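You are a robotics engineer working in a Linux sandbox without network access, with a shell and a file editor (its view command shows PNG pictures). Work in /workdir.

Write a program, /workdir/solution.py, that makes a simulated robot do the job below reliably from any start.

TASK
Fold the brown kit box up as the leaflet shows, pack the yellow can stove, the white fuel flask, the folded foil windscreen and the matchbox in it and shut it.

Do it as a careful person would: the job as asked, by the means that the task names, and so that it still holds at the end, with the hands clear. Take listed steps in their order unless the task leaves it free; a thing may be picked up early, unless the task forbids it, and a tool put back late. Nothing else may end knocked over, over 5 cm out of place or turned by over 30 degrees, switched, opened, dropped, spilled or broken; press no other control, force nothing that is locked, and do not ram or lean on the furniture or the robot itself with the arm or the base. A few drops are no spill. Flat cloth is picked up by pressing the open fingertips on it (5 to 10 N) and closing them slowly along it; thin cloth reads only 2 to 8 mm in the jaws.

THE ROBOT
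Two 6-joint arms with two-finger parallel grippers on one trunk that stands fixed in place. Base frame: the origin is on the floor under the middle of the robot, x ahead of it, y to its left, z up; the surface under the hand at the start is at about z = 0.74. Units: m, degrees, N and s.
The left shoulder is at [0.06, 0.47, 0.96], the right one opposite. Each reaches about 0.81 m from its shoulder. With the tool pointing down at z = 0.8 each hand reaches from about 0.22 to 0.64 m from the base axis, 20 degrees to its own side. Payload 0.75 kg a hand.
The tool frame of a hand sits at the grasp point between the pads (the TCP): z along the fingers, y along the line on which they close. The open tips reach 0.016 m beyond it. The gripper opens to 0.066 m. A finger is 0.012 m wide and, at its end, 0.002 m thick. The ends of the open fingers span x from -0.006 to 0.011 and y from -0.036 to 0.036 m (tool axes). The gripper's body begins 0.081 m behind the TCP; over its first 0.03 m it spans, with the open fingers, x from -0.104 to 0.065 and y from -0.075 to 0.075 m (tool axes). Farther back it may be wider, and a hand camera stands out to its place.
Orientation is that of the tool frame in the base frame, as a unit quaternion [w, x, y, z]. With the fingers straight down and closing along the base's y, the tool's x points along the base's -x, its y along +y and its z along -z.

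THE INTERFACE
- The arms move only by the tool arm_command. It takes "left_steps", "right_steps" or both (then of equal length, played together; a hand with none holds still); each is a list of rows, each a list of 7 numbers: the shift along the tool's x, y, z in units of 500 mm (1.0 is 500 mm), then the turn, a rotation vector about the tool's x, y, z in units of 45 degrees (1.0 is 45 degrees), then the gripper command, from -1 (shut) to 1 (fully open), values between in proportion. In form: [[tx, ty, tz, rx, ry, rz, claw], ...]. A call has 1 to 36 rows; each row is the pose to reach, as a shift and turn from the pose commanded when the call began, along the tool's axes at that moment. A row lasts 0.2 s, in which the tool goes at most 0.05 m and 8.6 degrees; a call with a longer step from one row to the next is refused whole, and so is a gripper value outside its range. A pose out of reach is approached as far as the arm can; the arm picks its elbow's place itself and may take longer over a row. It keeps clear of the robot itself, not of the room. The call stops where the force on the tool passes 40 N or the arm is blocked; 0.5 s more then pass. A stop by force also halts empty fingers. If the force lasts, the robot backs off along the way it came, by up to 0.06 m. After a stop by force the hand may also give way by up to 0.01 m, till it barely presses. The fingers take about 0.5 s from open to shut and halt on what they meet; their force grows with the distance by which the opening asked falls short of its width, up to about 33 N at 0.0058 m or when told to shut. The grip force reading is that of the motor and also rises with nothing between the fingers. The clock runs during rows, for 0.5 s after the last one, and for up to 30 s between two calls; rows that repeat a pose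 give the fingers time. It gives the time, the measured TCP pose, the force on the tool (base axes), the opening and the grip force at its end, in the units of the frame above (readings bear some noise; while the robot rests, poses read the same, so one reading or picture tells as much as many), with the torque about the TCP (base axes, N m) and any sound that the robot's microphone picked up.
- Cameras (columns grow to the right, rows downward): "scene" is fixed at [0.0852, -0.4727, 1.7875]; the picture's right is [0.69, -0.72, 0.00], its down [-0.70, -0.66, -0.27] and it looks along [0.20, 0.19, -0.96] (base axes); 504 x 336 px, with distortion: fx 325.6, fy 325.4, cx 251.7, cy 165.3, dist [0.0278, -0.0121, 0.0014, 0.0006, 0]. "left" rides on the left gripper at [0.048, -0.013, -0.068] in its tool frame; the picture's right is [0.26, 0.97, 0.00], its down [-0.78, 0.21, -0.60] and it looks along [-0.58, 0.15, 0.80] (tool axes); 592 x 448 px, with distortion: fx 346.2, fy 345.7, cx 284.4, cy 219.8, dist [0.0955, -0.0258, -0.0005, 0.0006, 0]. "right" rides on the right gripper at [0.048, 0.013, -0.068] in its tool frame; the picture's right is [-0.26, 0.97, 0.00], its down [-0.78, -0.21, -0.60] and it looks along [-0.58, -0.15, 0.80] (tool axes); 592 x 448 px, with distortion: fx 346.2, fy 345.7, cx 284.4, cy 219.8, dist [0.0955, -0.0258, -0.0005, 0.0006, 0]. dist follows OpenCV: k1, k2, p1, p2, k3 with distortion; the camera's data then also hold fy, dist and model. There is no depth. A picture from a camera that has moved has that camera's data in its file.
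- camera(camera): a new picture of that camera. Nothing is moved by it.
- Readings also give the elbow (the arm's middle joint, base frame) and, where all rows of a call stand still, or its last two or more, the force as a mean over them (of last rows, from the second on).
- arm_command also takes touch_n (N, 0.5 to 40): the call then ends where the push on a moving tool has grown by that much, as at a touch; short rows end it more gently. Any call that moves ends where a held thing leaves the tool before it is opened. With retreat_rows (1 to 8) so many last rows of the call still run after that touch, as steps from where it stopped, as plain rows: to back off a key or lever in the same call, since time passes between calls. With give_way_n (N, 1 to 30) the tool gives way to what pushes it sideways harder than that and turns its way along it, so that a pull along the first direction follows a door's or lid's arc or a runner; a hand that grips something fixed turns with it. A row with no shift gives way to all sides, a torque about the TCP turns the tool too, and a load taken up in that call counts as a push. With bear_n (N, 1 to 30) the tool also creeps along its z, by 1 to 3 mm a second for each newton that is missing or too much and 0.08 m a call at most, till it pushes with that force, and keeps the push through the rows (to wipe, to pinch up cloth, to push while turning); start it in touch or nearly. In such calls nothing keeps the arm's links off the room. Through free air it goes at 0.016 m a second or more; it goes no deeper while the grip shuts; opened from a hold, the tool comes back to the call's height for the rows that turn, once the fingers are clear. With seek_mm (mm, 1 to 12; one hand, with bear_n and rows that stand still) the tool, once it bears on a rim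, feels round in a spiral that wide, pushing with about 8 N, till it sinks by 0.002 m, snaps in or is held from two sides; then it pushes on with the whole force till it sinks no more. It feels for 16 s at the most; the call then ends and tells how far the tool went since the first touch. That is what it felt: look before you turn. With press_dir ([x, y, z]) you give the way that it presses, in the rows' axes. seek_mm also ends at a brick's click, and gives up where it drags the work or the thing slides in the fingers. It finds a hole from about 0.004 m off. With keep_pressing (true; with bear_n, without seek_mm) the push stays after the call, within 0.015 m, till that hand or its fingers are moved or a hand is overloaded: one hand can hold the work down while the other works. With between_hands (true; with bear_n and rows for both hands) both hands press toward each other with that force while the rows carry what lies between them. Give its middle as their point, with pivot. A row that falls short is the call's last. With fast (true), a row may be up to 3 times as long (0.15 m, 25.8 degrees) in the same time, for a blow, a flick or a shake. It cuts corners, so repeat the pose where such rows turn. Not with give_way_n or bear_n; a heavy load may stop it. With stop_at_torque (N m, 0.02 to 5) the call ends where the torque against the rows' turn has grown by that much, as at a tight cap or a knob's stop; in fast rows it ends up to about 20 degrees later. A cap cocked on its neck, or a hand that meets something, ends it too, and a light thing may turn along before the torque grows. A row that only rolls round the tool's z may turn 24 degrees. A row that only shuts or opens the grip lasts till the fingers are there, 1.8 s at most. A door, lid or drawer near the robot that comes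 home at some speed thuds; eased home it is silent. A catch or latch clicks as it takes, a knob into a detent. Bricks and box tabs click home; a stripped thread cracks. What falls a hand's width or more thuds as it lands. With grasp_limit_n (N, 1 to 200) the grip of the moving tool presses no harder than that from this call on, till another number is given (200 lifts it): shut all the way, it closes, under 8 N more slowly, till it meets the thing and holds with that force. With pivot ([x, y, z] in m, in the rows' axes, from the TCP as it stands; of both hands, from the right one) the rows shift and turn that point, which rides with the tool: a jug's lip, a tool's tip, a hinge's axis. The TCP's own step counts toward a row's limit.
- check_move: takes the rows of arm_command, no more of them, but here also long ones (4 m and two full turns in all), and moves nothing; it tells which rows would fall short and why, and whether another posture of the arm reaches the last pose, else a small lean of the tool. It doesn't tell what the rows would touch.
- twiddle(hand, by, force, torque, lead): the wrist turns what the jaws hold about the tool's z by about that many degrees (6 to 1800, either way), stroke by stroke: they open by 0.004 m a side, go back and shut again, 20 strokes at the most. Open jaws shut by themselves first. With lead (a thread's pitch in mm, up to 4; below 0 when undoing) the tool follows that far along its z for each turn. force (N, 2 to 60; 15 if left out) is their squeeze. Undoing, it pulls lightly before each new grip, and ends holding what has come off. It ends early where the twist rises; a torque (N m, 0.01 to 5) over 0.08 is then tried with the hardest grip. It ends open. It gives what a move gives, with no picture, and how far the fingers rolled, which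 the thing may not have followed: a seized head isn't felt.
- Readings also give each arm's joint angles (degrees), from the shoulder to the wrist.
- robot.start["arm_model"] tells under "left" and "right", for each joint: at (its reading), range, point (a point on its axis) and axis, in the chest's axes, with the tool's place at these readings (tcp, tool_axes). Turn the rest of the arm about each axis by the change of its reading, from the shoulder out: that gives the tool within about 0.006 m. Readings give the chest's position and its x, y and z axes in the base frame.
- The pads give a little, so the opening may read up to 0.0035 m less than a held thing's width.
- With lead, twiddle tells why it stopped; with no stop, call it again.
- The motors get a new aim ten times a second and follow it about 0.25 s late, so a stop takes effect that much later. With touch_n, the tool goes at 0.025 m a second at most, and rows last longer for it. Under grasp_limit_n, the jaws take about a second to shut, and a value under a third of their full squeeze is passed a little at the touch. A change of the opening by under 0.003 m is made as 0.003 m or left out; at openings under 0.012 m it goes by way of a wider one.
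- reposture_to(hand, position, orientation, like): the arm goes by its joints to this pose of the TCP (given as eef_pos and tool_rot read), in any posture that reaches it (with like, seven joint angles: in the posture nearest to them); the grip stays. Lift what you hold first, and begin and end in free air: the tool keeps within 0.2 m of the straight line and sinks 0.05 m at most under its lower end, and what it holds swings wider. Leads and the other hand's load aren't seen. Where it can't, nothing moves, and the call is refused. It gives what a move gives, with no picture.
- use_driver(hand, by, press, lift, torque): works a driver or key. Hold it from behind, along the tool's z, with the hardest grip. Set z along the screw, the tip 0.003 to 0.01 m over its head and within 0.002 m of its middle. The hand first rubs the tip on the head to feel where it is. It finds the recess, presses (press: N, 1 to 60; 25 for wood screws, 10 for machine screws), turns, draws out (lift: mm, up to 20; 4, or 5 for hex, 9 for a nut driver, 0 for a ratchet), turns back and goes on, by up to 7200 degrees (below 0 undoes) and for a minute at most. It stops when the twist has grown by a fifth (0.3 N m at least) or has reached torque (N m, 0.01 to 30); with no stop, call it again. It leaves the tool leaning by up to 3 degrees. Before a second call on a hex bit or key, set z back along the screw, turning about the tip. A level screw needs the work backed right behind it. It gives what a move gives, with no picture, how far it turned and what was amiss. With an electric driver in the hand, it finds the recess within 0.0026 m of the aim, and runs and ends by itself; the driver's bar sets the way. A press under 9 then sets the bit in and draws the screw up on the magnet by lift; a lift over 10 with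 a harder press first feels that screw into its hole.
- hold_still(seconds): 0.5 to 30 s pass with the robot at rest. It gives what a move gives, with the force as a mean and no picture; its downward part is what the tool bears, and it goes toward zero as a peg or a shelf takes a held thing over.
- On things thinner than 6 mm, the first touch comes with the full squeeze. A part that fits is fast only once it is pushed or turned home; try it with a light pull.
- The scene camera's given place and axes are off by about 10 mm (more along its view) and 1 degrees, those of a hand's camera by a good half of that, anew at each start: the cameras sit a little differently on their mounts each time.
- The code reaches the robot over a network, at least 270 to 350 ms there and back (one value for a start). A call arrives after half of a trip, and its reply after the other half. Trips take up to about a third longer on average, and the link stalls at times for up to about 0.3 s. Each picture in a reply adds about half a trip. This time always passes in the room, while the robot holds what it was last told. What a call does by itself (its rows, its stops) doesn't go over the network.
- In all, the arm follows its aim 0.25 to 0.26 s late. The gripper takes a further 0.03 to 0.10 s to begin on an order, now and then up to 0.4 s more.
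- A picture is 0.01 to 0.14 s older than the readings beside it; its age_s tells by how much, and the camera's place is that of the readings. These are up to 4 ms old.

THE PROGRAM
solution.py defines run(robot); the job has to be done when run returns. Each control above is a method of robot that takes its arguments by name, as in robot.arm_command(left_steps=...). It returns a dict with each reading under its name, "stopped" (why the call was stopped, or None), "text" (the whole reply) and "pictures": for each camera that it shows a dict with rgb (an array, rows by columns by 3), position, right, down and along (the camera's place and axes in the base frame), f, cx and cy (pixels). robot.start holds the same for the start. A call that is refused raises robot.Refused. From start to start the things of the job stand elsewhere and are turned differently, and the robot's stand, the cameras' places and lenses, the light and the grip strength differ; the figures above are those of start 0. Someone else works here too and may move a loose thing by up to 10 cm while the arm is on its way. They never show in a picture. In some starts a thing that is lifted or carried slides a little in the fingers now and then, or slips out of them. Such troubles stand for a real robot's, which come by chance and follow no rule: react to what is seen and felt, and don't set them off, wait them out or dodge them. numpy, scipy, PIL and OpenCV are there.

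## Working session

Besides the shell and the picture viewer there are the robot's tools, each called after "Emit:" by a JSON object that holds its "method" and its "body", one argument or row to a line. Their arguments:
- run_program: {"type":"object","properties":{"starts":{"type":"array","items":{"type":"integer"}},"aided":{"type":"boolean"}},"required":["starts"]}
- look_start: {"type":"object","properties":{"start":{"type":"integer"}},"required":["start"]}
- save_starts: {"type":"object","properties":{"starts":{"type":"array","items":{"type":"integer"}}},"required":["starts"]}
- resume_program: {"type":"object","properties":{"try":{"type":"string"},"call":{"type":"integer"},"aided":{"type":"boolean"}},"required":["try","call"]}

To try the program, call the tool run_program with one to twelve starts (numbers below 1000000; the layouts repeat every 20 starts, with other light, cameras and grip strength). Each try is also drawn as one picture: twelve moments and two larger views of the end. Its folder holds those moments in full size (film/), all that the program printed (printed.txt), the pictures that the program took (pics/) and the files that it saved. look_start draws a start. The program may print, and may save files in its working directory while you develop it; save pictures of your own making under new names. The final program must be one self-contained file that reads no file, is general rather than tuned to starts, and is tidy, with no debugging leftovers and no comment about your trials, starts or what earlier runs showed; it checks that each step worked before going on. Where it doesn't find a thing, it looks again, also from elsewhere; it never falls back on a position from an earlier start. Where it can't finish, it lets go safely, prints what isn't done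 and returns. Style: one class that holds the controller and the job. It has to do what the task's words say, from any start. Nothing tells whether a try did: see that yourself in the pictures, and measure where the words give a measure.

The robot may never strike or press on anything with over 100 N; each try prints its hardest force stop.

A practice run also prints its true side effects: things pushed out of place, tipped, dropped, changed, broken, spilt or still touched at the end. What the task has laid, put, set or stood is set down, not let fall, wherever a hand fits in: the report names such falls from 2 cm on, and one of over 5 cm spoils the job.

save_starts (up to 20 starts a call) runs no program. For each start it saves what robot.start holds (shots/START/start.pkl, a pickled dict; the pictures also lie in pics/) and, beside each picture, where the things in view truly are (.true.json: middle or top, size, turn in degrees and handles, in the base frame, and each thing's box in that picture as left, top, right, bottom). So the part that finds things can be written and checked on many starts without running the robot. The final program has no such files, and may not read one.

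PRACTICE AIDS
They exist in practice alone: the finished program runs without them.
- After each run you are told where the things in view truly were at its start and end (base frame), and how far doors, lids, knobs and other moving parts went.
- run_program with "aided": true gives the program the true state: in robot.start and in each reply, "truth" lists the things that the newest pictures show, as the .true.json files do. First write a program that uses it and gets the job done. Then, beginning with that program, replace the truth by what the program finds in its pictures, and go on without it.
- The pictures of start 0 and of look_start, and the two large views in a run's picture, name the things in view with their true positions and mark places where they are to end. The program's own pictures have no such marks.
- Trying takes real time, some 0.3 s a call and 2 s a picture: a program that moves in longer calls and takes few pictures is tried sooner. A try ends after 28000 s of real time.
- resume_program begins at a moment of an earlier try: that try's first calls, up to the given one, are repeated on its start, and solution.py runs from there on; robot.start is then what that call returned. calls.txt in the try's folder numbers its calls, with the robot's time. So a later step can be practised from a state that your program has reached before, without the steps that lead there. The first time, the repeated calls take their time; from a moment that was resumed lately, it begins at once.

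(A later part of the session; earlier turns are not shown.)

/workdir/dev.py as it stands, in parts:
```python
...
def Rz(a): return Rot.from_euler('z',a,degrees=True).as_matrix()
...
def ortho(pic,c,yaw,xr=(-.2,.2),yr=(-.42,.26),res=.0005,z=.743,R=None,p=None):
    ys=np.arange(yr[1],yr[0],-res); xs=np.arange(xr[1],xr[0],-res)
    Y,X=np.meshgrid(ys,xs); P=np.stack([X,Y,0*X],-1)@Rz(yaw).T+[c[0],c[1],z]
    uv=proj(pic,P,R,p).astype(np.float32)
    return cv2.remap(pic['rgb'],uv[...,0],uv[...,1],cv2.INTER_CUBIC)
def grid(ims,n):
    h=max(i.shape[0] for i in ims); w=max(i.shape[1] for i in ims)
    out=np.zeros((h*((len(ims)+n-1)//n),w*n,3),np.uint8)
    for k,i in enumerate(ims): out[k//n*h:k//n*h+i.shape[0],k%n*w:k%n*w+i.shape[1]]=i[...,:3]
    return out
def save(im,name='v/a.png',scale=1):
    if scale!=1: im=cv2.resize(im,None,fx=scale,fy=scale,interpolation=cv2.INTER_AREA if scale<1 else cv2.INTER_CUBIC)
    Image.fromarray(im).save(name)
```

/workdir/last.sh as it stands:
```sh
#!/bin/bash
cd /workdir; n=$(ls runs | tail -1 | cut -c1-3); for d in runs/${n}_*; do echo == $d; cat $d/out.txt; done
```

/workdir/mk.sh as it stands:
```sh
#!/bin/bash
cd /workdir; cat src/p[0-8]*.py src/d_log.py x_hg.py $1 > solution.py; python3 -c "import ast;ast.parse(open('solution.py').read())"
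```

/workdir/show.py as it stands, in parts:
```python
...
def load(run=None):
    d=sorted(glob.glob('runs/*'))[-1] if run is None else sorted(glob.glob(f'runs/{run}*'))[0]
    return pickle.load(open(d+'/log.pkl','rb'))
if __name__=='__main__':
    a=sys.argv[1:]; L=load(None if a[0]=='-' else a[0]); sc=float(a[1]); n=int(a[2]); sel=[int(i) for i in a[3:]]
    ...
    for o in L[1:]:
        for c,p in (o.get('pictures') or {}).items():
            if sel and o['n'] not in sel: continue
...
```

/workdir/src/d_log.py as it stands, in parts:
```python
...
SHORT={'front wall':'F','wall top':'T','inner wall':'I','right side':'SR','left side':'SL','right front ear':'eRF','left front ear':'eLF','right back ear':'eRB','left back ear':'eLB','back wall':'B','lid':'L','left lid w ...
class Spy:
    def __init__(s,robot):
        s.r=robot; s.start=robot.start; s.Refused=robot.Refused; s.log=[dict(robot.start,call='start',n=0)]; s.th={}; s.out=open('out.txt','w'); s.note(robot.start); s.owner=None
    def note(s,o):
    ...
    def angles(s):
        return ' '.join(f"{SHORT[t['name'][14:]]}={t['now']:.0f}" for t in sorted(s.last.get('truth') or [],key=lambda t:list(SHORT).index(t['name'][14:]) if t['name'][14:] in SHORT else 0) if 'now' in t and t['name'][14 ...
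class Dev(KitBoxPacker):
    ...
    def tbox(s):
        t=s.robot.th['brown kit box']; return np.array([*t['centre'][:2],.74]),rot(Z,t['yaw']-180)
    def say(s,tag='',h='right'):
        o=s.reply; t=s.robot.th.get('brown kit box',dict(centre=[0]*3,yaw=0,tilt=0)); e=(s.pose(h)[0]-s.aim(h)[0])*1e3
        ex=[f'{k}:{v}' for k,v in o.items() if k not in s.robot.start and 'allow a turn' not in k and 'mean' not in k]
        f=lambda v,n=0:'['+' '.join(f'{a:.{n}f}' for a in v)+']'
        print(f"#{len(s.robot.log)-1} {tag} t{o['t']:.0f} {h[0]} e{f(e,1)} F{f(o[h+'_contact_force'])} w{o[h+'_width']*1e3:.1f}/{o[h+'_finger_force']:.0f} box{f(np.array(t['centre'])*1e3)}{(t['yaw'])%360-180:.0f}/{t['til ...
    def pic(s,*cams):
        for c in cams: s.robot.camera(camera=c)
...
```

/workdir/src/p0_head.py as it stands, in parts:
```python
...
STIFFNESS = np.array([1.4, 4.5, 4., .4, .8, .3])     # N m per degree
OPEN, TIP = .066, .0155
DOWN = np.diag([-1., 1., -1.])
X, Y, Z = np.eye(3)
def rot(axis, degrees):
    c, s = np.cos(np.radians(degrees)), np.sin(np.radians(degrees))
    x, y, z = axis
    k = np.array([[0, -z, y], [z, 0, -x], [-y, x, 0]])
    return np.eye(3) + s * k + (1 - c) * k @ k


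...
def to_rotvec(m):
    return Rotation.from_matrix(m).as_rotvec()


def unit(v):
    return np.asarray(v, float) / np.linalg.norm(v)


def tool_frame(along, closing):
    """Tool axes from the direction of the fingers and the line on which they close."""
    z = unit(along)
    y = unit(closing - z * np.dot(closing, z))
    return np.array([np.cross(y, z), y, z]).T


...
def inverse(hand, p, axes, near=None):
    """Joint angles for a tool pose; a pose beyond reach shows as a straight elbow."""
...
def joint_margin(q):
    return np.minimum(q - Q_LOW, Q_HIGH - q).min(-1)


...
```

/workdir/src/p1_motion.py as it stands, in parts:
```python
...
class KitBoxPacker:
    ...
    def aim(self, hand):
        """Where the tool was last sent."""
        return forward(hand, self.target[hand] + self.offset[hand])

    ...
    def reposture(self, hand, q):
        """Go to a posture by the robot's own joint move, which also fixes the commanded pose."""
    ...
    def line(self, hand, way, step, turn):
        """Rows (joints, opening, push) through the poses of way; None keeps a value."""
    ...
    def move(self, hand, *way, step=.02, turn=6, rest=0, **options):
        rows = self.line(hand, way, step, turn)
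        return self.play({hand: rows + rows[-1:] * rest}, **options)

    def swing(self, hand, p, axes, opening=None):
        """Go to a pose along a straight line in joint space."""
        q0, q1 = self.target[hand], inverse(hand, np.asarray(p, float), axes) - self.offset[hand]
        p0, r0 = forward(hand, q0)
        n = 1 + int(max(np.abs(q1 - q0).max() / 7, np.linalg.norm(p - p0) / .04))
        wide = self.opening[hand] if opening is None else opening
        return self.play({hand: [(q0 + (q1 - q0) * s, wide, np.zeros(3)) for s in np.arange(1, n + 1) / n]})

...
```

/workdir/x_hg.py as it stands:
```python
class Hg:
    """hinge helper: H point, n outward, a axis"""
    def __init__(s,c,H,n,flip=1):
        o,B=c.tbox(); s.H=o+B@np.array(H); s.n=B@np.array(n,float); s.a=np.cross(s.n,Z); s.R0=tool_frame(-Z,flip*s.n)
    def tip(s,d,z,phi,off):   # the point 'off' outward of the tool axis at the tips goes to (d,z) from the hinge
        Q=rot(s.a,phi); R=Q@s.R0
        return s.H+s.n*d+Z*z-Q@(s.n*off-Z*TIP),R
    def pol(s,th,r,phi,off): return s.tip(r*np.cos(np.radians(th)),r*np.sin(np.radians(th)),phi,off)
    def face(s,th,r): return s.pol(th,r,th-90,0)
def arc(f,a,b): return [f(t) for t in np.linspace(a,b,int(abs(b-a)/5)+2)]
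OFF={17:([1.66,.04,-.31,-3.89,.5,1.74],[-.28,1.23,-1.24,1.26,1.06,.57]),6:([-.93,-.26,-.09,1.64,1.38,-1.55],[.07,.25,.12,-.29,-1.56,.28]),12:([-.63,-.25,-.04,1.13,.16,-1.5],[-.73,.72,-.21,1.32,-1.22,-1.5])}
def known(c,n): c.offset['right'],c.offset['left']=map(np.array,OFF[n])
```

Emit:
{"method": "resume_program", "body": {
  "try": "011_start12",
  "call": 59,
  "aided": true
}}

```text
start 12: the program ran to its end; ended at 166 s after 20 calls; force stops 0; side effects: none; picture: runs/013_start12/film.png
truly, at the start (base frame, m): brown kit box middle [0.474, -0.259, 0.741], turned 157.0 degrees; yellow can stove middle [0.599, 0.075, 0.772], turned -105.0 degrees; brown kit box inside top [0.473, -0.261, 0.743], turned 157.0 degrees; white fuel flask middle [0.501, 0.06, 0.761], turned -105.0 degrees; folded foil windscreen middle [0.419, 0.083, 0.758], turned -105.0 degrees; matchbox middle [0.576, -0.007, 0.757], turned -15.0 degrees; brown kit box right side middle [0.36, -0.212, 0.741], turned to 0.0 degrees (shut 90.0, open 0.0); brown kit box back wall middle [0.426, -0.373, 0.741], turned to -0.0 degrees (shut 90.0, open 0.0); brown kit box right back ear middle [0.313, -0.325, 0.741], turned to 0.0 degrees (shut 90.0, open 0.0); brown kit box front wall middle [0.521, -0.146, 0.741], turned to -0.0 degrees (shut 90.0, open 0.0); brown kit box right front ear middle [0.408, -0.099, 0.741], turned to -0.0 degrees (shut 90.0, open 0.0); kit goods board middle [0.506, 0.059, 0.75], turned -105.0 degrees; brown kit box wall top middle [0.533, -0.118, 0.741], turned to -0.0 degrees (shut 90.0, open 0.0); brown kit box left side middle [0.587, -0.307, 0.741], turned to 0.0 degrees (shut 90.0, open 0.0); brown kit box inner wall middle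 [0.544, -0.091, 0.741], turned to -0.0 degrees (shut 90.0, open 0.0); brown kit box left back ear middle [0.539, -0.42, 0.741], turned to 0.0 degrees (shut 90.0, open 0.0)
truly, at the end (base frame, m): brown kit box middle [0.579, -0.284, 0.742], turned 163.0 degrees; yellow can stove middle [0.599, 0.075, 0.772], turned -105.0 degrees; brown kit box inside top [0.578, -0.286, 0.743], turned 163.0 degrees; white fuel flask middle [0.501, 0.06, 0.761], turned -105.0 degrees; folded foil windscreen middle [0.419, 0.083, 0.758], turned -105.0 degrees; matchbox middle [0.576, -0.007, 0.757], turned -15.0 degrees; brown kit box right side middle [0.478, -0.254, 0.767], turned to 71.8 degrees (shut 90.0, open 0.0); brown kit box right front ear middle [0.514, -0.137, 0.767], turned to -0.0 degrees (shut 90.0, open 0.0); brown kit box right back ear middle [0.443, -0.372, 0.767], turned to -0.0 degrees (shut 90.0, open 0.0); brown kit box front wall middle [0.614, -0.166, 0.742], turned to 0.1 degrees (shut 90.0, open 0.0); brown kit box back wall middle [0.544, -0.402, 0.742], turned to -0.0 degrees (shut 90.0, open 0.0); brown kit box wall top middle [0.623, -0.138, 0.742], turned to -0.1 degrees (shut 90.0, open 0.0); brown kit box inner wall middle [0.631, -0.109, 0.742], turned to -0.0 degrees (shut 90.0, open 0.0); brown kit box right lid wing middle [0.401, -0.487, 0.742], turned to 0.3 degrees (shut 90.0, open 0.0); brown kit box left side middle [0.697, -0.32, 0.742], turned to 0.3 degrees (shut 90.0, open 0.0); brown kit box left front ear middle [0.732, -0.202, 0.742], turned to 0.6 degrees (shut 90.0, open 0.0)
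truly, parts that move: brown kit box right side turns from 90 (shut) to 0 (open) degrees: 0 at the start, 0 to 130.8 on the way, 71.8 at the end; brown kit box back wall turns from 90 (shut) to 0 (open) degrees: -0 at the start, -0 to -0 on the way, -0 at the end; brown kit box right back ear turns from 90 (shut) to 0 (open) degrees: 0 at the start, 0 to 0 on the way, -0 at the end; brown kit box front wall turns from 90 (shut) to 0 (open) degrees: -0 at the start, -0 to 0.3 on the way, 0.1 at the end; brown kit box right front ear turns from 90 (shut) to 0 (open) degrees: -0 at the start, -0 to -0 on the way, -0 at the end; brown kit box wall top turns from 90 (shut) to 0 (open) degrees: -0 at the start, -0.1 to -0 on the way, -0.1 at the end; brown kit box left side turns from 90 (shut) to 0 (open) degrees: 0 at the start, 0 to 0.6 on the way, 0.3 at the end; brown kit box inner wall turns from 90 (shut) to 0 (open) degrees: -0 at the start, -0 to -0 on the way, -0 at the end
```

```bash
cd /workdir && ./last.sh
```

```text
== runs/013_start12
#4 ready t133 r e[-0.5 -1.4 -5.8] F[-1 0 2] w65.7/0 box[536 -269 742]-22/0 SR=72 
#5 push80 t135 r e[-1.9 2.2 -3.6] F[-10 -5 2] w66.0/0 box[539 -270 742]-21/0 SR=77 
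#6 push90 t136 r e[-2.5 2.1 -3.7] F[-10 -5 2] w66.0/1 box[545 -272 742]-21/0 SR=77 
#7 push100 t137 r e[-2.8 2.4 -3.7] F[-10 -4 2] w66.0/0 box[551 -273 742]-20/0 SR=78 
#8 push110 t138 r e[-3.1 1.6 -3.3] F[-10 -5 2] w66.0/0 box[556 -276 742]-19/0 SR=80 
#9 push120 t140 r e[-3.8 2.5 -2.9] F[-11 -4 3] w66.0/1 box[560 -276 742]-19/0 SR=81 
#10 push130 t141 r e[-3.8 2.4 -2.6] F[-10 -4 3] w66.0/1 box[565 -278 742]-18/0 SR=83 
#11 push140 t142 r e[-4.5 2.2 -2.9] F[-11 -4 3] w66.0/1 box[568 -280 742]-18/0 SR=84 
#12 push150 t144 r e[-3.8 2.5 -2.3] F[-11 -3 2] w66.0/0 box[571 -281 742]-17/0 SR=85 
#13 push160 t145 r e[-4.1 2.7 -2.5] F[-10 -4 4] w66.0/0 box[573 -282 742]-17/0 SR=85 
#14 push170 t146 r e[-3.4 2.9 -3.2] F[-10 -2 4] w66.0/1 box[575 -283 741]-17/0 SR=86 
#15 push180 t148 r e[-0.7 3.8 3.4] F[-13 -2 11] w65.7/0 box[578 -282 741]-17/0 SR=85 
#16 held t159 r e[0.9 3.7 3.5] F[-8 -3 9] w65.7/0 box[579 -282 741]-17/0 SR=85 
#18 rel t164 r e[-1.1 -0.9 -3.6] F[-0 -0 -5] w65.7/0 box[579 -284 742]-17/0 SR=72 
```

```bash
cd /workdir
cat > lay.py <<'E'
from dev import *
import glob
ims=[]
def truth(i):
    T={}
    for f in glob.glob(f'shots/{i}/pics/*.true.json'):
        d=json.load(open(f)); d=d if isinstance(d,list) else d.get('things',d)
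        for t in d: T[t['name']]=t
    return T
if __name__=='__main__':
  names=set()
  for i in range(20):
    s=pickle.load(open(f'shots/{i}/start.pkl','rb')); T=truth(i); names|=set(T)
    im=ortho(s['pictures']['scene'],(0,0),0,xr=(0,.9),yr=(-1,.45),res=.003,z=.74).copy()
    px=lambda x,y:(int((.45-y)/.003),int((.9-x)/.003))
    from t_track import E
    b=T['brown kit box']; B=Rz(b['yaw']-180)[:2,:2]
    for a,c,k in E:
        if k=='o': cv2.line(im,px(*(B@a+b['centre'][:2])),px(*(B@c+b['centre'][:2])),(255,0,0),1)
    cv2.circle(im,px(.06,-.47),int(.585/.003),(0,255,255),1); cv2.circle(im,px(.06,.47),int(.75/.003),(0,255,0),1)
    cv2.putText(im,str(i),(5,25),0,.9,(0,255,0),2); ims.append(im)
  save(grid(ims,4)); print([n for n in names if not n.startswith('brown')])
E
python3 lay.py
```

```text
['kit goods board', 'yellow can stove', 'box leaflet', 'white fuel flask', 'matchbox', 'folded foil windscreen']
```

View /workdir/v/a.png

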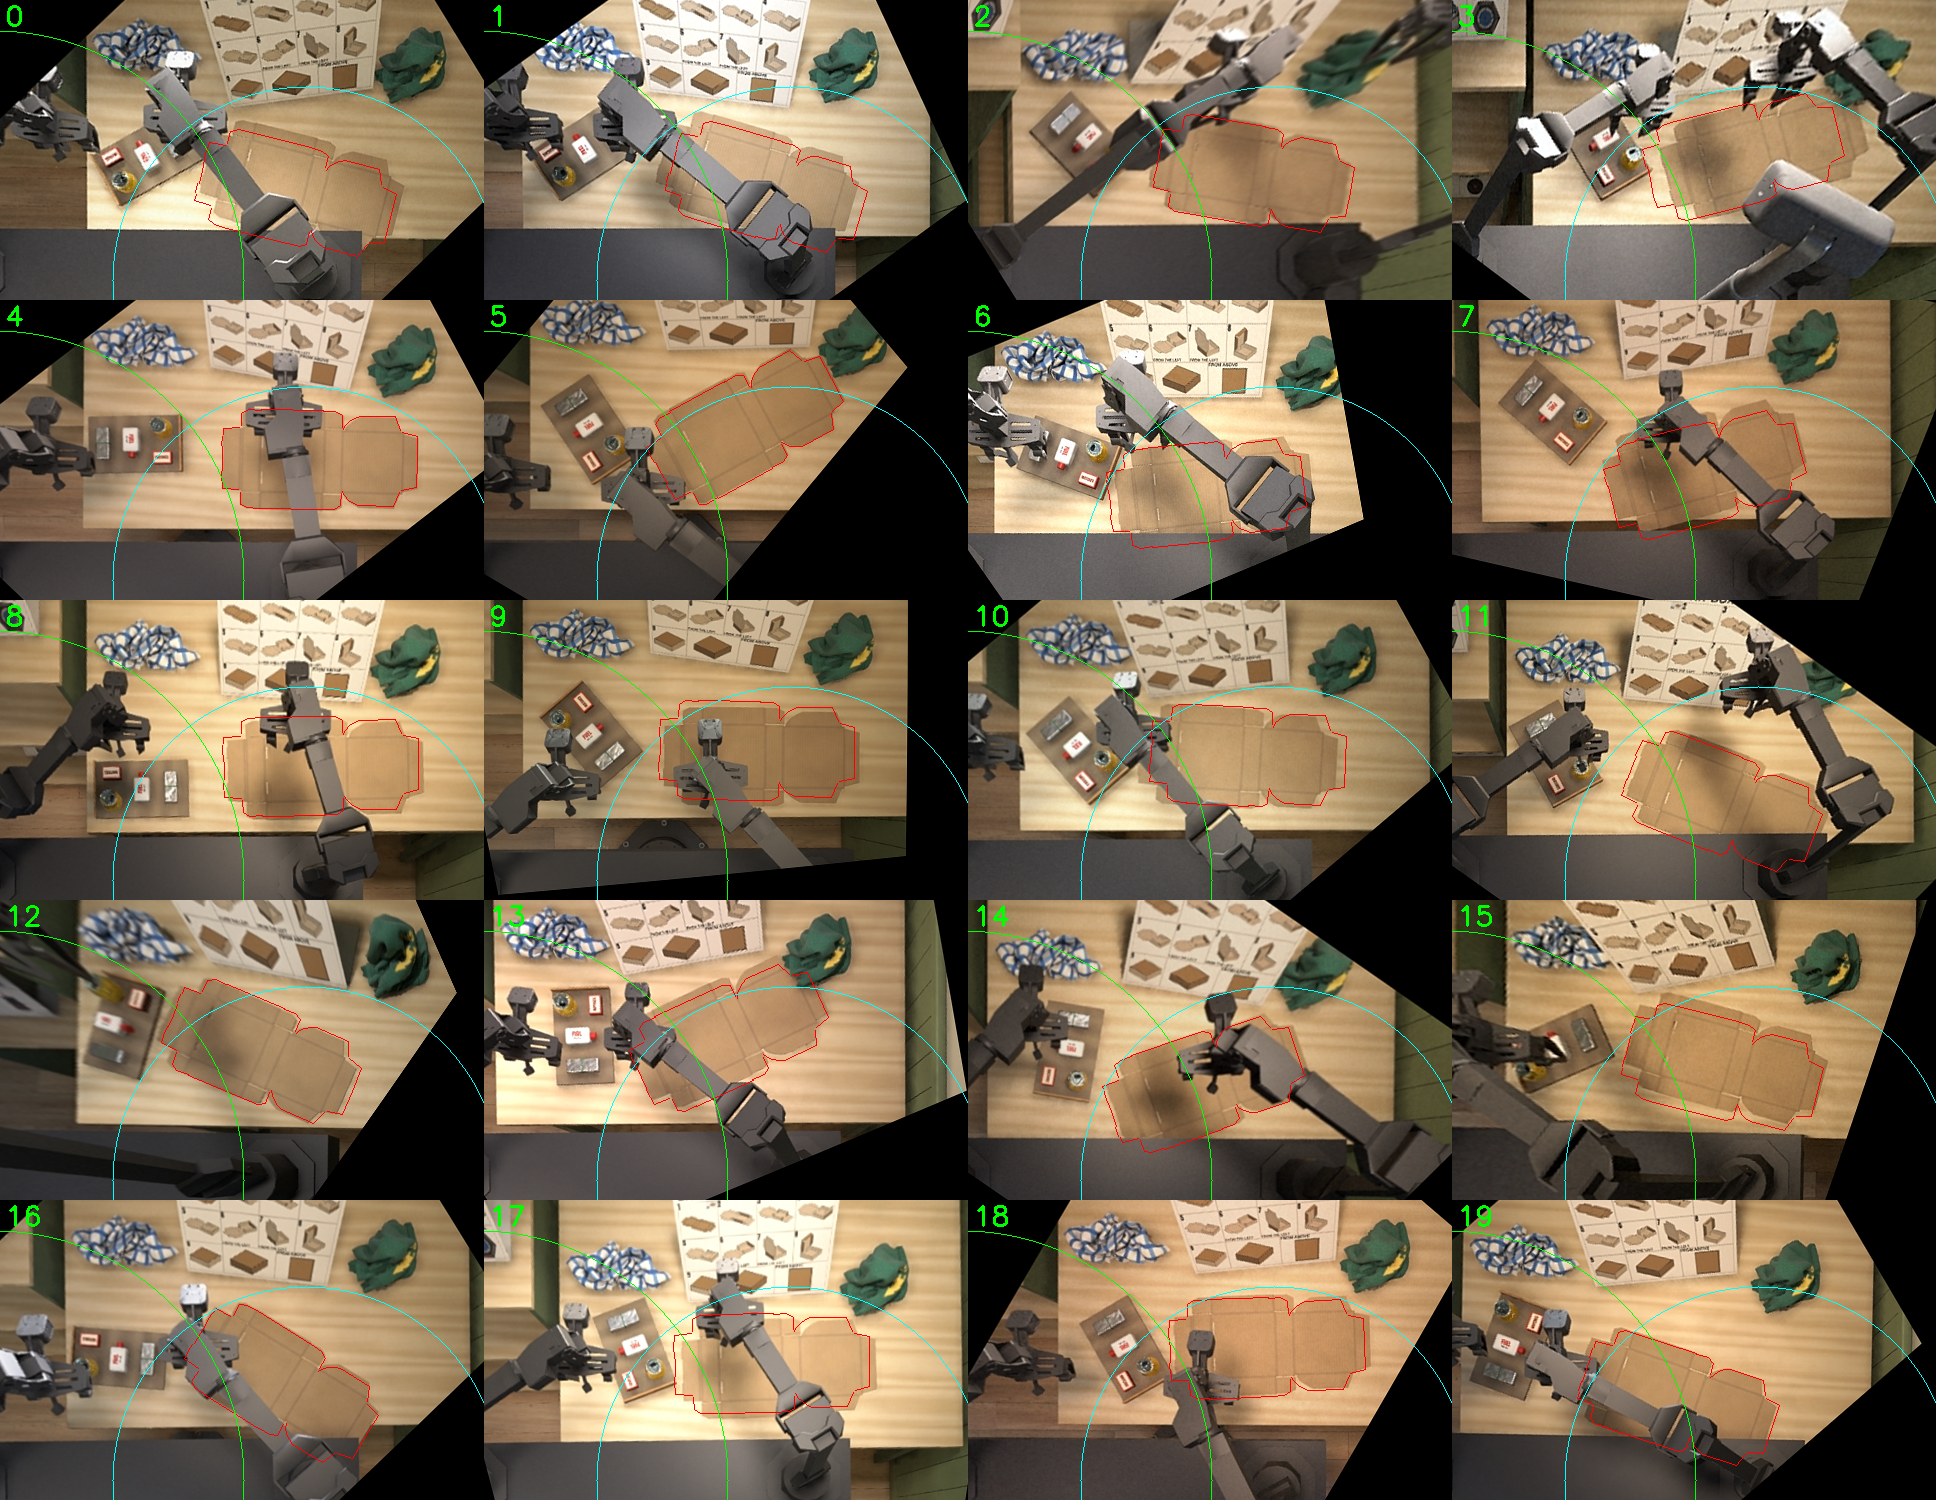

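```bash
cd /workdir
cat > src/p4_fold.py <<'E'

    # ------------------------------------------------------------------ folding
    def at(self, x, y, z):
        """A point of the box, z above the table."""
        return self.origin + self.axes @ [x, y, z]

    def best_turn(self, poses):
        """Of the two ways to turn the hand about its fingers, the one that suits the joints through poses."""
        options = []
        for flip in (np.eye(3), rot(Z, 180)):
            q, margin = None, np.inf
            for p, r in poses:
                q = inverse('right', p, r @ flip, q)
                margin = min(margin, joint_margin(q))
            roll = inverse('right', poses[0][0], poses[0][1] @ flip)[5] - self.target['right'][5]
            options.append((min(margin, 25) - abs(roll) / 50, flip))
        return max(options, key=lambda option: option[0])[1]

    def go_over(self, p, axes, opening, height=.12):
        """Bring the right hand over a place, clear of the box on its way."""
        now, r = self.aim('right')
        if now[2] < TABLE + height - .005:
            self.move('right', ([*now[:2], TABLE + height], r), step=.03)
        self.swing('right', [*p[:2], max(p[2], TABLE + height)], axes, opening)

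    def press(self, p, axes, force):
        """Set the tips down and bear on them; returns how much higher than aimed they came to rest."""
        self.move('right', (p + Z * .008, axes), step=.02)
        self.move('right', (p, axes, None, -Z * force), step=.004, rest=1)
        return self.pose('right')[0][2] - p[2]

    def slide_blank(self):
        for _ in range(4):
            shift, turn = WORK_PLACE - self.origin, -np.degrees(to_rotvec(self.axes)[2])
            if np.linalg.norm(shift) < .012 and abs(turn) < 3:
                return
            spot = np.array([0, -.05, CARD + TIP])
            p, r = self.at(*spot), self.axes @ DOWN
            self.go_over(p, r, OPEN)
            rise = self.press(p, r, 12)
            self.say('pressed')
            goal = WORK_PLACE + spot + Z * rise
            self.move('right', (goal + unit(shift) * .008, rot(Z, turn) @ r), step=.012, turn=3, rest=1)
            self.say('slid')
            self.move('right', (self.pose('right')[0], None, None, np.zeros(3)), (goal + Z * .1,))
            self.locate()

    def pinch_pose(self, hinge, outward, inside, height, tilt, wide):
        """The tool across a crease, its inner tip so far inside and so high, leaning inward by tilt."""
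        n = self.axes @ outward
        lean = rot(np.cross(n, Z), tilt)
        tip = self.at(*hinge, CARD + height) - n * inside
        return tip + lean @ (n * wide / 2 + Z * TIP), lean @ tool_frame(-Z, n)

    def stroke(self, hinge, outward, length, angle, stop, name):
        """Pin the card inside a crease, catch the panel's edge and swing it up; returns the angle reached."""
        flat = angle < 4
        inside = .006 if flat else min(OPEN - .004 - length * np.cos(np.radians(angle)), .026)
        wide = min(OPEN, inside + length * np.cos(np.radians(angle)) + .008)
        turn = self.best_turn([self.pinch_pose(hinge, outward, inside, 0, t, .05) for t in range(0, MAX_TILT + 1, 6)])
        rise = 0

        def pose(tilt, w, height=0.):
            p, r = self.pinch_pose(hinge, outward, inside, height + rise, tilt, w)
            return p, r @ turn

        def reach(degrees):
            return np.array([inside + length * np.cos(np.radians(degrees)), length * np.sin(np.radians(degrees))])

        def width(degrees, tilt):
            return reach(degrees) @ [np.cos(np.radians(tilt)), np.sin(np.radians(tilt))]

        tilt = -3 if flat else 0
        p, r = pose(tilt, wide)
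        if np.linalg.norm(self.aim('right')[0] - p) > .07 or np.linalg.norm(r - self.aim('right')[1]) > 1.5:
            self.go_over(p, r, wide)
        self.move('right', (*pose(tilt, wide, .012), wide))
        rise = self.press(p, r, PIN)
        self.say(f'{name} pin rise{rise*1e3:.1f}')
        w = width(angle, tilt)
        self.move('right', (*pose(tilt, w), w - .007), grasp_limit_n=GRIP, rest=3)
        self.say(f'caught {w*1e3:.0f}')
        up_the_finger = reach(angle) @ [-np.sin(np.radians(tilt)), np.cos(np.radians(tilt))]
        way = []
        for degrees in np.arange(angle + 5, stop + 5, 5):
            x, z = reach(degrees)
            rolling = np.degrees(np.arctan2(z, x) - np.arcsin(min(up_the_finger / np.hypot(x, z), 1)))
            if rolling > MAX_TILT and degrees - MAX_TILT < 50:
                break
            tilt = min(max(tilt, rolling, degrees - 65), MAX_TILT)
            if degrees - tilt > 90:
                break
            way.append((degrees, tilt, width(degrees, tilt)))
        for part in np.array_split(way, (len(way) + 7) // 8):
            self.move('right', *[(*pose(t, w), w - .005) for _, t, w in part], turn=8)
            angle, tilt, w = part[-1]
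            self.say(f'to {angle:.0f} tilt {tilt:.0f} w {w*1e3:.0f}')
            if self.reply['right_width'] > w + .007:
                break
        else:
            if stop > 135 and angle > 120:
                w = .010
                self.move('right', (*pose(tilt, w), 0), grasp_limit_n=20, rest=3)
                self.say('squeezed')
                angle = 145
        self.reply = self.robot.hold_still(seconds=2 if flat else 8)
        self.say('held')
        w = self.reply['right_width']
        self.move('right', *[(*pose(tilt * (1 - s), w + (OPEN - w) * s), w + (OPEN - w) * s) for s in np.linspace(0, 1, 9)[1:]], turn=8)
        self.move('right', (*pose(0, OPEN), None, np.zeros(3)), pose(0, OPEN, .015))
        self.say('released')
        return angle

    def fold_up(self, name, hinge, outward, length, stop=150):
        for _ in range(6):
            self.locate()
            angle = self.angle(name)
            if self.stroke(hinge, outward, length, angle, FIRST if angle < 4 else stop, name) >= stop - 10:
                return
E
python3 - <<'E'
s=open('/workdir/src/p0_head.py').read()
s=s.replace("OPEN, TIP = .066, .0155\n","OPEN, TIP = .066, .0165\nTABLE, CARD = .74, .003\nWORK_PLACE = np.array([.385, -.385, TABLE])\nMAX_TILT, PIN, GRIP, FIRST = 42, 10, 12, 35\n")
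open('/workdir/src/p0_head.py','w').write(s)
s=open('/workdir/src/d_log.py').read()
s=s.replace("    def pic(s,*cams):","""    def locate(s):
        s.pic('scene'); s.origin,s.axes=s.tbox()
    def angle(s,name):
        return sum(s.robot.th['brown kit box '+k]['now'] for k,v in SHORT.items() if v in name.split('+'))
    def pic(s,*cams):""")
s=s.replace("""if 'now' in t and t['name'][14:] in SHORT and abs(t['now'])>.9)""","""if 'now' in t and t['name'][14:] in SHORT and abs(t['now'])>1.4 and (abs(t['now']-s.shown.get(t['name'],0))>1.2 and not s.shown.update({t['name']:t['now']})))""").replace("s.th={};","s.th={}; s.shown={};")
open('/workdir/src/d_log.py','w').write(s)
E
cat > e7.py <<'E'
def job(c):
    known(c,17); h='right'
    c.reposture(h,inverse(h,np.array([.36,-.40,.95]),DOWN)); c.locate()
    c.slide_blank()
    c.fold_up('SL',(.0965,.04),X,.0525)
    c.fold_up('SR',(-.0965,.04),-X,.0525)
    c.go_over(c.at(0,0,.2),DOWN,OPEN); c.pic('right','scene'); c.say('end')
E
./mk.sh e7.py; python3 sim.py 17 | sort | uniq -c | head -20
```

```text
      1 dry run done
```

Emit:
{"method": "run_program", "body": {
  "starts": [17],
  "aided": true
}}

```text
start 17: the program ran to its end; ended at 216 s after 129 calls; force stops 0; side effects: none; picture: runs/014_start17/film.png
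truly, at the start (base frame, m): brown kit box middle [0.409, -0.329, 0.741], turned -179.0 degrees; yellow can stove middle [0.402, -0.044, 0.772], turned 110.0 degrees; brown kit box inside top [0.409, -0.331, 0.743], turned -179.0 degrees; white fuel flask middle [0.473, 0.025, 0.761], turned 110.0 degrees; folded foil windscreen middle [0.553, 0.054, 0.758], turned 110.0 degrees; matchbox middle [0.373, 0.036, 0.757], turned -160.0 degrees; brown kit box front wall middle [0.407, -0.206, 0.741], turned to -0.0 degrees (shut 90.0, open 0.0); brown kit box wall top middle [0.406, -0.176, 0.741], turned to -0.0 degrees (shut 90.0, open 0.0); brown kit box right side middle [0.286, -0.331, 0.741], turned to 0.0 degrees (shut 90.0, open 0.0); brown kit box inner wall middle [0.405, -0.146, 0.741], turned to -0.0 degrees (shut 90.0, open 0.0); brown kit box right front ear middle [0.284, -0.209, 0.741], turned to -0.0 degrees (shut 90.0, open 0.0); brown kit box left side middle [0.532, -0.326, 0.741], turned to 0.0 degrees (shut 90.0, open 0.0); brown kit box left front ear middle [0.53, -0.204, 0.741], turned to -0.0 degrees (shut 90.0, open 0.0); brown kit box back wall middle [0.412, -0.452, 0.741], turned to -0.0 degrees (shut 90.0, open 0.0); brown kit box right back ear middle [0.289, -0.454, 0.741], turned to 0.0 degrees (shut 90.0, open 0.0); brown kit box left back ear middle [0.535, -0.449, 0.741], turned to 0.0 degrees (shut 90.0, open 0.0)
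truly, at the end (base frame, m): brown kit box middle [0.364, -0.389, 0.742], turned -177.0 degrees; yellow can stove middle [0.402, -0.044, 0.772], turned 110.0 degrees; brown kit box inside top [0.364, -0.391, 0.743], turned -177.0 degrees; white fuel flask middle [0.473, 0.025, 0.761], turned 110.0 degrees; folded foil windscreen middle [0.553, 0.054, 0.758], turned 110.0 degrees; matchbox middle [0.373, 0.036, 0.757], turned -160.0 degrees; brown kit box front wall middle [0.358, -0.266, 0.742], turned to 0.0 degrees (shut 90.0, open 0.0); brown kit box left side middle [0.487, -0.383, 0.742], turned to 0.0 degrees (shut 90.0, open 0.0); brown kit box right side middle [0.241, -0.395, 0.742], turned to 0.0 degrees (shut 90.0, open 0.0); brown kit box back wall middle [0.369, -0.512, 0.742], turned to 0.0 degrees (shut 90.0, open 0.0); brown kit box wall top middle [0.356, -0.236, 0.742], turned to -0.0 degrees (shut 90.0, open 0.0); brown kit box left front ear middle [0.481, -0.261, 0.742], turned to 0.0 degrees (shut 90.0, open 0.0); brown kit box right front ear middle [0.235, -0.272, 0.742], turned to 0.0 degrees (shut 90.0, open 0.0); brown kit box left back ear middle [0.492, -0.506, 0.742], turned to 0.0 degrees (shut 90.0, open 0.0); brown kit box inner wall middle [0.355, -0.207, 0.742], turned to -0.0 degrees (shut 90.0, open 0.0); brown kit box lid middle [0.375, -0.63, 0.741], turned to -0.0 degrees (shut 90.0, open 0.0)
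truly, parts that move: brown kit box front wall turns from 90 (shut) to 0 (open) degrees: -0 at the start, -0 to -0 on the way, 0 at the end; brown kit box wall top turns from 90 (shut) to 0 (open) degrees: -0 at the start, -0 to -0 on the way, -0 at the end; brown kit box right side turns from 90 (shut) to 0 (open) degrees: 0 at the start, 0 to 0 on the way, 0 at the end; brown kit box inner wall turns from 90 (shut) to 0 (open) degrees: -0 at the start, -0 to -0 on the way, -0 at the end; brown kit box right front ear turns from 90 (shut) to 0 (open) degrees: -0 at the start, -0 to -0 on the way, 0 at the end; brown kit box left side turns from 90 (shut) to 0 (open) degrees: 0 at the start, 0 to 0.6 on the way, 0 at the end; brown kit box left front ear turns from 90 (shut) to 0 (open) degrees: -0 at the start, -0 to -0 on the way, 0 at the end; brown kit box back wall turns from 90 (shut) to 0 (open) degrees: -0 at the start, -0 to -0 on the way, 0 at the end
```

```bash
cd /workdir && ./last.sh
```

```text
== runs/014_start17
#5 pressed t7 r e[-4.0 -0.9 0.1] F[-2 -1 26] w65.5/0 box[409 -329 741]1/0  
#6 slid t10 r e[0.9 8.3 -0.0] F[8 6 8] w65.5/0 box[392 -367 741]2/0  
#11 pressed t18 r e[-5.0 0.7 0.1] F[-3 -3 28] w65.8/0 box[391 -367 741]2/0  
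#12 slid t19 r e[0.3 7.8 0.1] F[6 6 9] w65.5/0 box[388 -381 741]2/0  
#19 SL pin rise0.8 t31 r e[-2.1 -1.0 0.8] F[-1 -1 20] w64.9/0 box[388 -381 742]2/0  
#20 caught 58 t33 r e[0.3 -1.1 0.2] F[5 1 10] w57.0/10 box[388 -381 742]2/0  
#21 to 35 tilt 29 w 57 t35 r e[0.0 -2.4 -0.7] F[7 1 5] w51.7/0 box[386 -381 741]2/0  
#22 held t38 r e[-0.4 -2.0 -0.8] F[7 2 4] w51.7/0 box[386 -381 741]2/0  
#24 released t42 r e[-0.6 0.3 -4.5] F[3 2 -4] w66.0/0 box[385 -382 742]2/0  
#28 SL pin rise0.9 t46 r e[0.3 0.5 0.9] F[-9 -1 19] w65.1/0 box[385 -382 741]2/0  
#29 caught 58 t48 r e[0.9 0.2 0.1] F[7 2 8] w56.1/9 box[385 -382 742]2/0  
#30 to 35 tilt 29 w 57 t50 r e[0.3 -1.0 -0.8] F[7 3 5] w52.2/0 box[383 -382 741]2/0  
#31 held t53 r e[-1.3 -0.8 -0.8] F[7 2 3] w52.2/0 box[382 -382 741]2/0  
#33 released t58 r e[-1.4 0.2 -5.3] F[0 -0 -5] w66.0/0 box[381 -383 742]2/0  
#37 SL pin rise0.8 t62 r e[1.7 1.5 0.8] F[-10 -1 17] w65.5/0 box[381 -383 741]2/0  
#38 caught 58 t64 r e[1.3 1.3 0.5] F[8 2 10] w55.7/10 box[382 -383 741]2/0  
#39 to 35 tilt 29 w 57 t66 r e[0.2 -0.6 -0.6] F[6 2 4] w51.7/0 box[379 -383 741]2/0  
#40 held t69 r e[-0.2 -0.3 -0.7] F[7 2 5] w51.7/0 box[379 -383 741]2/0  
#42 released t73 r e[-0.5 0.9 -5.3] F[2 1 -6] w66.0/0 box[377 -384 742]2/0  
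#46 SL pin rise0.8 t77 r e[1.1 1.3 0.8] F[-8 -2 17] w66.0/0 box[377 -384 741]2/0  
#47 caught 58 t79 r e[1.2 0.8 0.3] F[8 2 9] w56.6/10 box[378 -384 741]2/0  
#48 to 35 tilt 29 w 57 t81 r e[0.2 -0.9 -0.4] F[7 2 4] w52.7/0 box[375 -385 741]2/0  
#49 held t84 r e[-0.3 -0.5 -0.4] F[6 3 4] w52.4/0 box[375 -385 741]2/0  
#51 released t88 r e[-0.6 0.8 -5.0] F[3 1 -4] w66.0/0 box[374 -385 742]2/0  
#55 SL pin rise0.9 t92 r e[1.1 1.3 0.9] F[-6 -1 17] w64.9/0 box[374 -385 742]2/0  
#56 caught 58 t94 r e[1.6 1.0 0.5] F[8 2 9] w55.4/10 box[375 -385 742]2/0  
#57 to 35 tilt 29 w 57 t96 r e[0.4 -1.0 -0.4] F[6 1 5] w52.9/0 box[370 -386 741]2/0  
#58 held t99 r e[0.0 -0.7 -0.5] F[5 2 4] w52.7/0 box[370 -386 741]2/0  
#60 released t103 r e[-0.5 0.6 -4.6] F[2 2 -6] w64.2/0 box[369 -387 742]3/0  
#64 SL pin rise0.8 t108 r e[1.1 1.3 0.8] F[-1 0 18] w63.5/0 box[369 -387 742]3/0  
#65 caught 58 t109 r e[0.8 0.5 0.3] F[7 1 10] w53.4/10 box[368 -388 742]3/0  
#66 to 35 tilt 29 w 57 t112 r e[-0.2 -1.4 -0.9] F[6 2 3] w52.0/0 box[364 -389 741]3/0  
#67 held t114 r e[-0.6 -1.1 -0.8] F[6 2 3] w52.0/0 box[364 -389 741]3/0  
#69 released t119 r e[-0.2 -0.1 -4.5] F[4 1 -6] w64.4/0 box[364 -389 742]3/0  
#75 SR pin rise45.1 t127 r e[0.0 0.0 0.0] F[0 1 2] w64.4/0 box[364 -389 742]3/0   right hand out of reach, approached as far as the arm can:row 1 (row 1: the arm would meet the robot's body; short by 0.006 m and 1.0 degrees)
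#76 caught 58 t129 r e[1.9 1.4 -0.5] F[-3 -0 3] w51.3/0 box[364 -389 742]3/0  
#77 to 35 tilt 29 w 57 t131 r e[0.1 0.7 -0.8] F[-6 -2 2] w54.5/0 box[364 -389 742]3/0  
#78 held t134 r e[0.5 0.8 -0.4] F[-5 -1 1] w54.5/0 box[364 -389 742]3/0  
#80 released t138 r e[0.4 0.1 0.5] F[-1 -2 -5] w64.6/0 box[364 -389 742]3/0  
#84 SR pin rise36.6 t142 r e[0.0 0.0 0.0] F[1 -2 4] w64.6/0 box[364 -389 742]3/0   right hand out of reach, approached as far as the arm can:row 1 (row 1: the arm would meet the robot's body; short by 0.006 m and 0.0 degrees)
#85 caught 58 t143 r e[-0.4 1.0 0.3] F[-1 -3 -1] w52.7/0 box[364 -389 742]3/0  
#86 to 35 tilt 29 w 57 t145 r e[0.4 1.6 -0.7] F[-5 -1 2] w52.7/0 box[364 -389 742]3/0  
#87 held t148 r e[0.9 1.6 -0.3] F[-5 -1 3] w52.7/0 box[364 -389 742]3/0  
#89 released t152 r e[0.4 1.6 1.3] F[-1 1 -5] w64.9/0 box[364 -389 742]3/0  
#93 SR pin rise36.4 t156 r e[0.0 0.0 0.0] F[1 -1 3] w64.9/0 box[364 -389 742]3/0   right hand out of reach, approached as far as the arm can:row 1 (row 1: the arm would meet the robot's body; short by 0.006 m and 0.0 degrees)
#94 caught 58 t158 r e[-0.9 -0.6 -0.3] F[6 2 -4] w52.9/0 box[364 -389 742]3/0  
#95 to 35 tilt 29 w 57 t160 r e[0.5 0.9 -1.0] F[-6 -1 2] w52.9/0 box[364 -389 742]3/0  
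#96 held t163 r e[0.9 1.1 -0.9] F[-5 -0 2] w52.9/0 box[364 -389 742]3/0  
#98 released t166 r e[1.4 0.4 0.0] F[0 -1 -7] w66.0/0 box[364 -389 742]3/0  
#102 SR pin rise38.3 t170 r e[0.0 0.0 0.0] F[2 -2 4] w66.0/0 box[364 -389 742]3/0   right hand out of reach, approached as far as the arm can:row 1 (row 1: the arm would meet the robot's body; short by 0.006 m and 0.0 degrees)
#103 caught 58 t172 r e[-0.9 0.3 -0.8] F[5 2 -4] w54.1/0 box[364 -389 742]3/0  
#104 to 35 tilt 29 w 57 t174 r e[0.4 1.3 -0.6] F[-6 -2 2] w54.1/0 box[364 -389 742]3/0  
#105 held t177 r e[0.9 1.5 -0.3] F[-4 -1 2] w54.1/0 box[364 -389 742]3/0  
#107 released t181 r e[0.8 0.9 0.3] F[-0 -0 -5] w66.0/0 box[364 -389 742]3/0  
#111 SR pin rise35.6 t185 r e[0.0 0.0 0.0] F[2 -0 2] w66.0/0 box[364 -389 742]3/0   right hand out of reach, approached as far as the arm can:row 1 (row 1: the arm would meet the robot's body; short by 0.006 m and 0.0 degrees)
#112 caught 58 t187 r e[-1.0 0.3 0.1] F[3 3 -4] w51.1/0 box[364 -389 742]3/0  
#113 to 35 tilt 29 w 57 t189 r e[-0.2 1.3 -1.4] F[-6 -1 1] w54.1/0 box[364 -389 742]3/0  
#114 held t192 r e[0.3 1.3 -1.2] F[-3 -1 0] w54.1/0 box[364 -389 742]3/0  
#116 released t196 r e[0.8 0.9 0.0] F[-0 -2 -6] w66.0/0 box[364 -389 742]3/0  
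#120 SR pin rise37.7 t200 r e[0.0 0.0 0.0] F[2 -0 3] w66.0/0 box[364 -389 742]3/0   right hand out of reach, approached as far as the arm can:row 1 (row 1: the arm would meet the robot's body; short by 0.006 m and 0.0 degrees)
#121 caught 58 t201 r e[-1.0 0.6 0.1] F[5 2 -4] w52.9/0 box[364 -389 742]3/0  
#122 to 35 tilt 29 w 57 t203 r e[0.2 1.9 -0.4] F[-6 -1 3] w52.9/0 box[364 -389 742]3/0  
#123 held t206 r e[0.6 2.0 -0.2] F[-6 -1 3] w52.9/0 box[364 -389 742]3/0  
#125 released t210 r e[0.5 1.2 -0.1] F[0 -2 -6] w66.0/0 box[364 -389 742]3/0  
#129 end t215 r e[-1.3 1.6 0.3] F[-6 -1 -1] w66.0/0 box[364 -389 742]3/0  
```

```bash
cd /workdir && cat > e8.py <<'E'
def job(c):
    known(c,17); h='right'
    c.reposture(h,inverse(h,np.array([.36,-.40,.86]),DOWN)); c.locate()
    p0,r0=c.command[h]
    for y in(-.25,-.35,-.47,-.6,-.7):
      res=[]
      for roll in(0,90,-90):
        lo,hi=.16,.32
        for _ in range(5):
            x=(lo+hi)/2; r=rot(Z,roll)@DOWN
            rows=[[*(r0.T@(np.array([.36,y,.86])-p0)/.5),*np.degrees(to_rotvec(r0.T@r))/45,1],[*(r0.T@(np.array([x,y,.86])-p0)/.5),*np.degrees(to_rotvec(r0.T@r))/45,1],[*(r0.T@(np.array([x,y,.756])-p0)/.5),*np.degrees(to_rotvec(r0.T@r))/45,1]]
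            t=c.robot.r.check_move(right_steps=rows)['text']
            if 'short' in t and 'row' in t and 'no row' not in t.lower(): lo=x; last=t
            else: hi=x; ok=t
        res.append(round(hi,3))
      print(y,res,file=c.robot.out)
    print(last[:300],'|',ok[:200],file=c.robot.out)
    hinge,outward,inside=(.0965,.0),X,.007
    for t0,f in((-5,10),(-4,10),(-3,10),(-2,10),(-1,10),(0,10),(-3,20),(-2,20)):
        c.locate(); rise=0
        turn=c.best_turn([c.pinch_pose(hinge,outward,inside,0,t,.05) for t in range(0,43,6)])
        def pose(t,w,z=0.):
            p,r=c.pinch_pose(hinge,outward,inside,z+rise,t,w); return p,r@turn
        def say(tag):
            r=c.pose(h)[1]; n=c.axes@outward
            c.say(f"{tag} tilt{np.degrees(np.arcsin(r[:,2]@n)):.1f} tq{c.reply['right_wrist_torque'][1]:.2f}")
        p,r=pose(t0,.066)
        if t0==-5: c.go_over(p,r,.066)
        c.move(h,(*pose(t0,.066,.012),.066))
        rise=c.press(p,r,f); say(f'T{t0} rise{rise*1e3:.1f}')
        c.move(h,(*pose(t0,.059),.053),grasp_limit_n=12,rest=3); say(' caught')
        c.move(h,*[(*pose(t,.058),.050) for t in np.arange(t0,2,.7)],(*pose(9,.058),.050)); say(' lift')
        c.move(h,(*pose(0,.058),.05),(*pose(0,.066),.066),(None,None,None,np.zeros(3)),pose(0,.066,.015))
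E
./mk.sh e8.py
```

```text
(no output)
```

Emit:
{"method": "resume_program", "body": {
  "try": "014_start17",
  "call": 14,
  "aided": true
}}

```text
start 17: the program ran to its end; ended at 171 s after 135 calls; force stops 0; side effects: none; picture: runs/015_start17/film.png
truly, at the start (base frame, m): brown kit box middle [0.409, -0.329, 0.741], turned -179.0 degrees; yellow can stove middle [0.402, -0.044, 0.772], turned 110.0 degrees; brown kit box inside top [0.409, -0.331, 0.743], turned -179.0 degrees; white fuel flask middle [0.473, 0.025, 0.761], turned 110.0 degrees; folded foil windscreen middle [0.553, 0.054, 0.758], turned 110.0 degrees; matchbox middle [0.373, 0.036, 0.757], turned -160.0 degrees; brown kit box front wall middle [0.407, -0.206, 0.741], turned to -0.0 degrees (shut 90.0, open 0.0); brown kit box wall top middle [0.406, -0.176, 0.741], turned to -0.0 degrees (shut 90.0, open 0.0); brown kit box right side middle [0.286, -0.331, 0.741], turned to 0.0 degrees (shut 90.0, open 0.0); brown kit box inner wall middle [0.405, -0.146, 0.741], turned to -0.0 degrees (shut 90.0, open 0.0); brown kit box right front ear middle [0.284, -0.209, 0.741], turned to -0.0 degrees (shut 90.0, open 0.0); brown kit box left side middle [0.532, -0.326, 0.741], turned to 0.0 degrees (shut 90.0, open 0.0); brown kit box left front ear middle [0.53, -0.204, 0.741], turned to -0.0 degrees (shut 90.0, open 0.0); brown kit box back wall middle [0.412, -0.452, 0.741], turned to -0.0 degrees (shut 90.0, open 0.0); brown kit box right back ear middle [0.289, -0.454, 0.741], turned to 0.0 degrees (shut 90.0, open 0.0); brown kit box left back ear middle [0.535, -0.449, 0.741], turned to 0.0 degrees (shut 90.0, open 0.0)
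truly, at the end (base frame, m): brown kit box middle [0.36, -0.386, 0.741], turned -178.0 degrees; yellow can stove middle [0.402, -0.044, 0.772], turned 110.0 degrees; brown kit box inside top [0.36, -0.388, 0.743], turned -178.0 degrees; white fuel flask middle [0.473, 0.025, 0.761], turned 110.0 degrees; folded foil windscreen middle [0.553, 0.054, 0.758], turned 110.0 degrees; matchbox middle [0.373, 0.036, 0.757], turned -160.0 degrees; brown kit box left side middle [0.483, -0.381, 0.742], turned to 0.0 degrees (shut 90.0, open 0.0); brown kit box left back ear middle [0.488, -0.504, 0.742], turned to 0.6 degrees (shut 90.0, open 0.0); brown kit box left front ear middle [0.479, -0.259, 0.742], turned to 0.3 degrees (shut 90.0, open 0.0); brown kit box front wall middle [0.356, -0.263, 0.742], turned to 0.1 degrees (shut 90.0, open 0.0); brown kit box wall top middle [0.354, -0.233, 0.742], turned to 0.0 degrees (shut 90.0, open 0.0); brown kit box inner wall middle [0.353, -0.204, 0.742], turned to 0.0 degrees (shut 90.0, open 0.0); box leaflet middle [0.719, -0.344, 0.873], turned -87.0 degrees; brown kit box left lid wing middle [0.483, -0.626, 0.742], turned to 0.0 degrees (shut 90.0, open 0.0); brown kit box right side middle [0.237, -0.391, 0.742], turned to 0.0 degrees (shut 90.0, open 0.0); brown kit box lid middle [0.37, -0.627, 0.742], turned to -0.0 degrees (shut 90.0, open 0.0)
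truly, parts that move: brown kit box front wall turns from 90 (shut) to 0 (open) degrees: -0 at the start, -0 to 0.1 on the way, 0.1 at the end; brown kit box wall top turns from 90 (shut) to 0 (open) degrees: -0 at the start, -0 to -0 on the way, 0 at the end; brown kit box right side turns from 90 (shut) to 0 (open) degrees: 0 at the start, 0 to 0 on the way, 0 at the end; brown kit box inner wall turns from 90 (shut) to 0 (open) degrees: -0 at the start, -0 to -0 on the way, 0 at the end; brown kit box right front ear turns from 90 (shut) to 0 (open) degrees: -0 at the start, -0 to -0 on the way, 0 at the end; brown kit box left side turns from 90 (shut) to 0 (open) degrees: 0 at the start, -0.1 to 14.2 on the way, 0 at the end; brown kit box left front ear turns from 90 (shut) to 0 (open) degrees: -0 at the start, -0 to 0.3 on the way, 0.3 at the end; brown kit box back wall turns from 90 (shut) to 0 (open) degrees: -0 at the start, -0 to -0 on the way, 0 at the end
```

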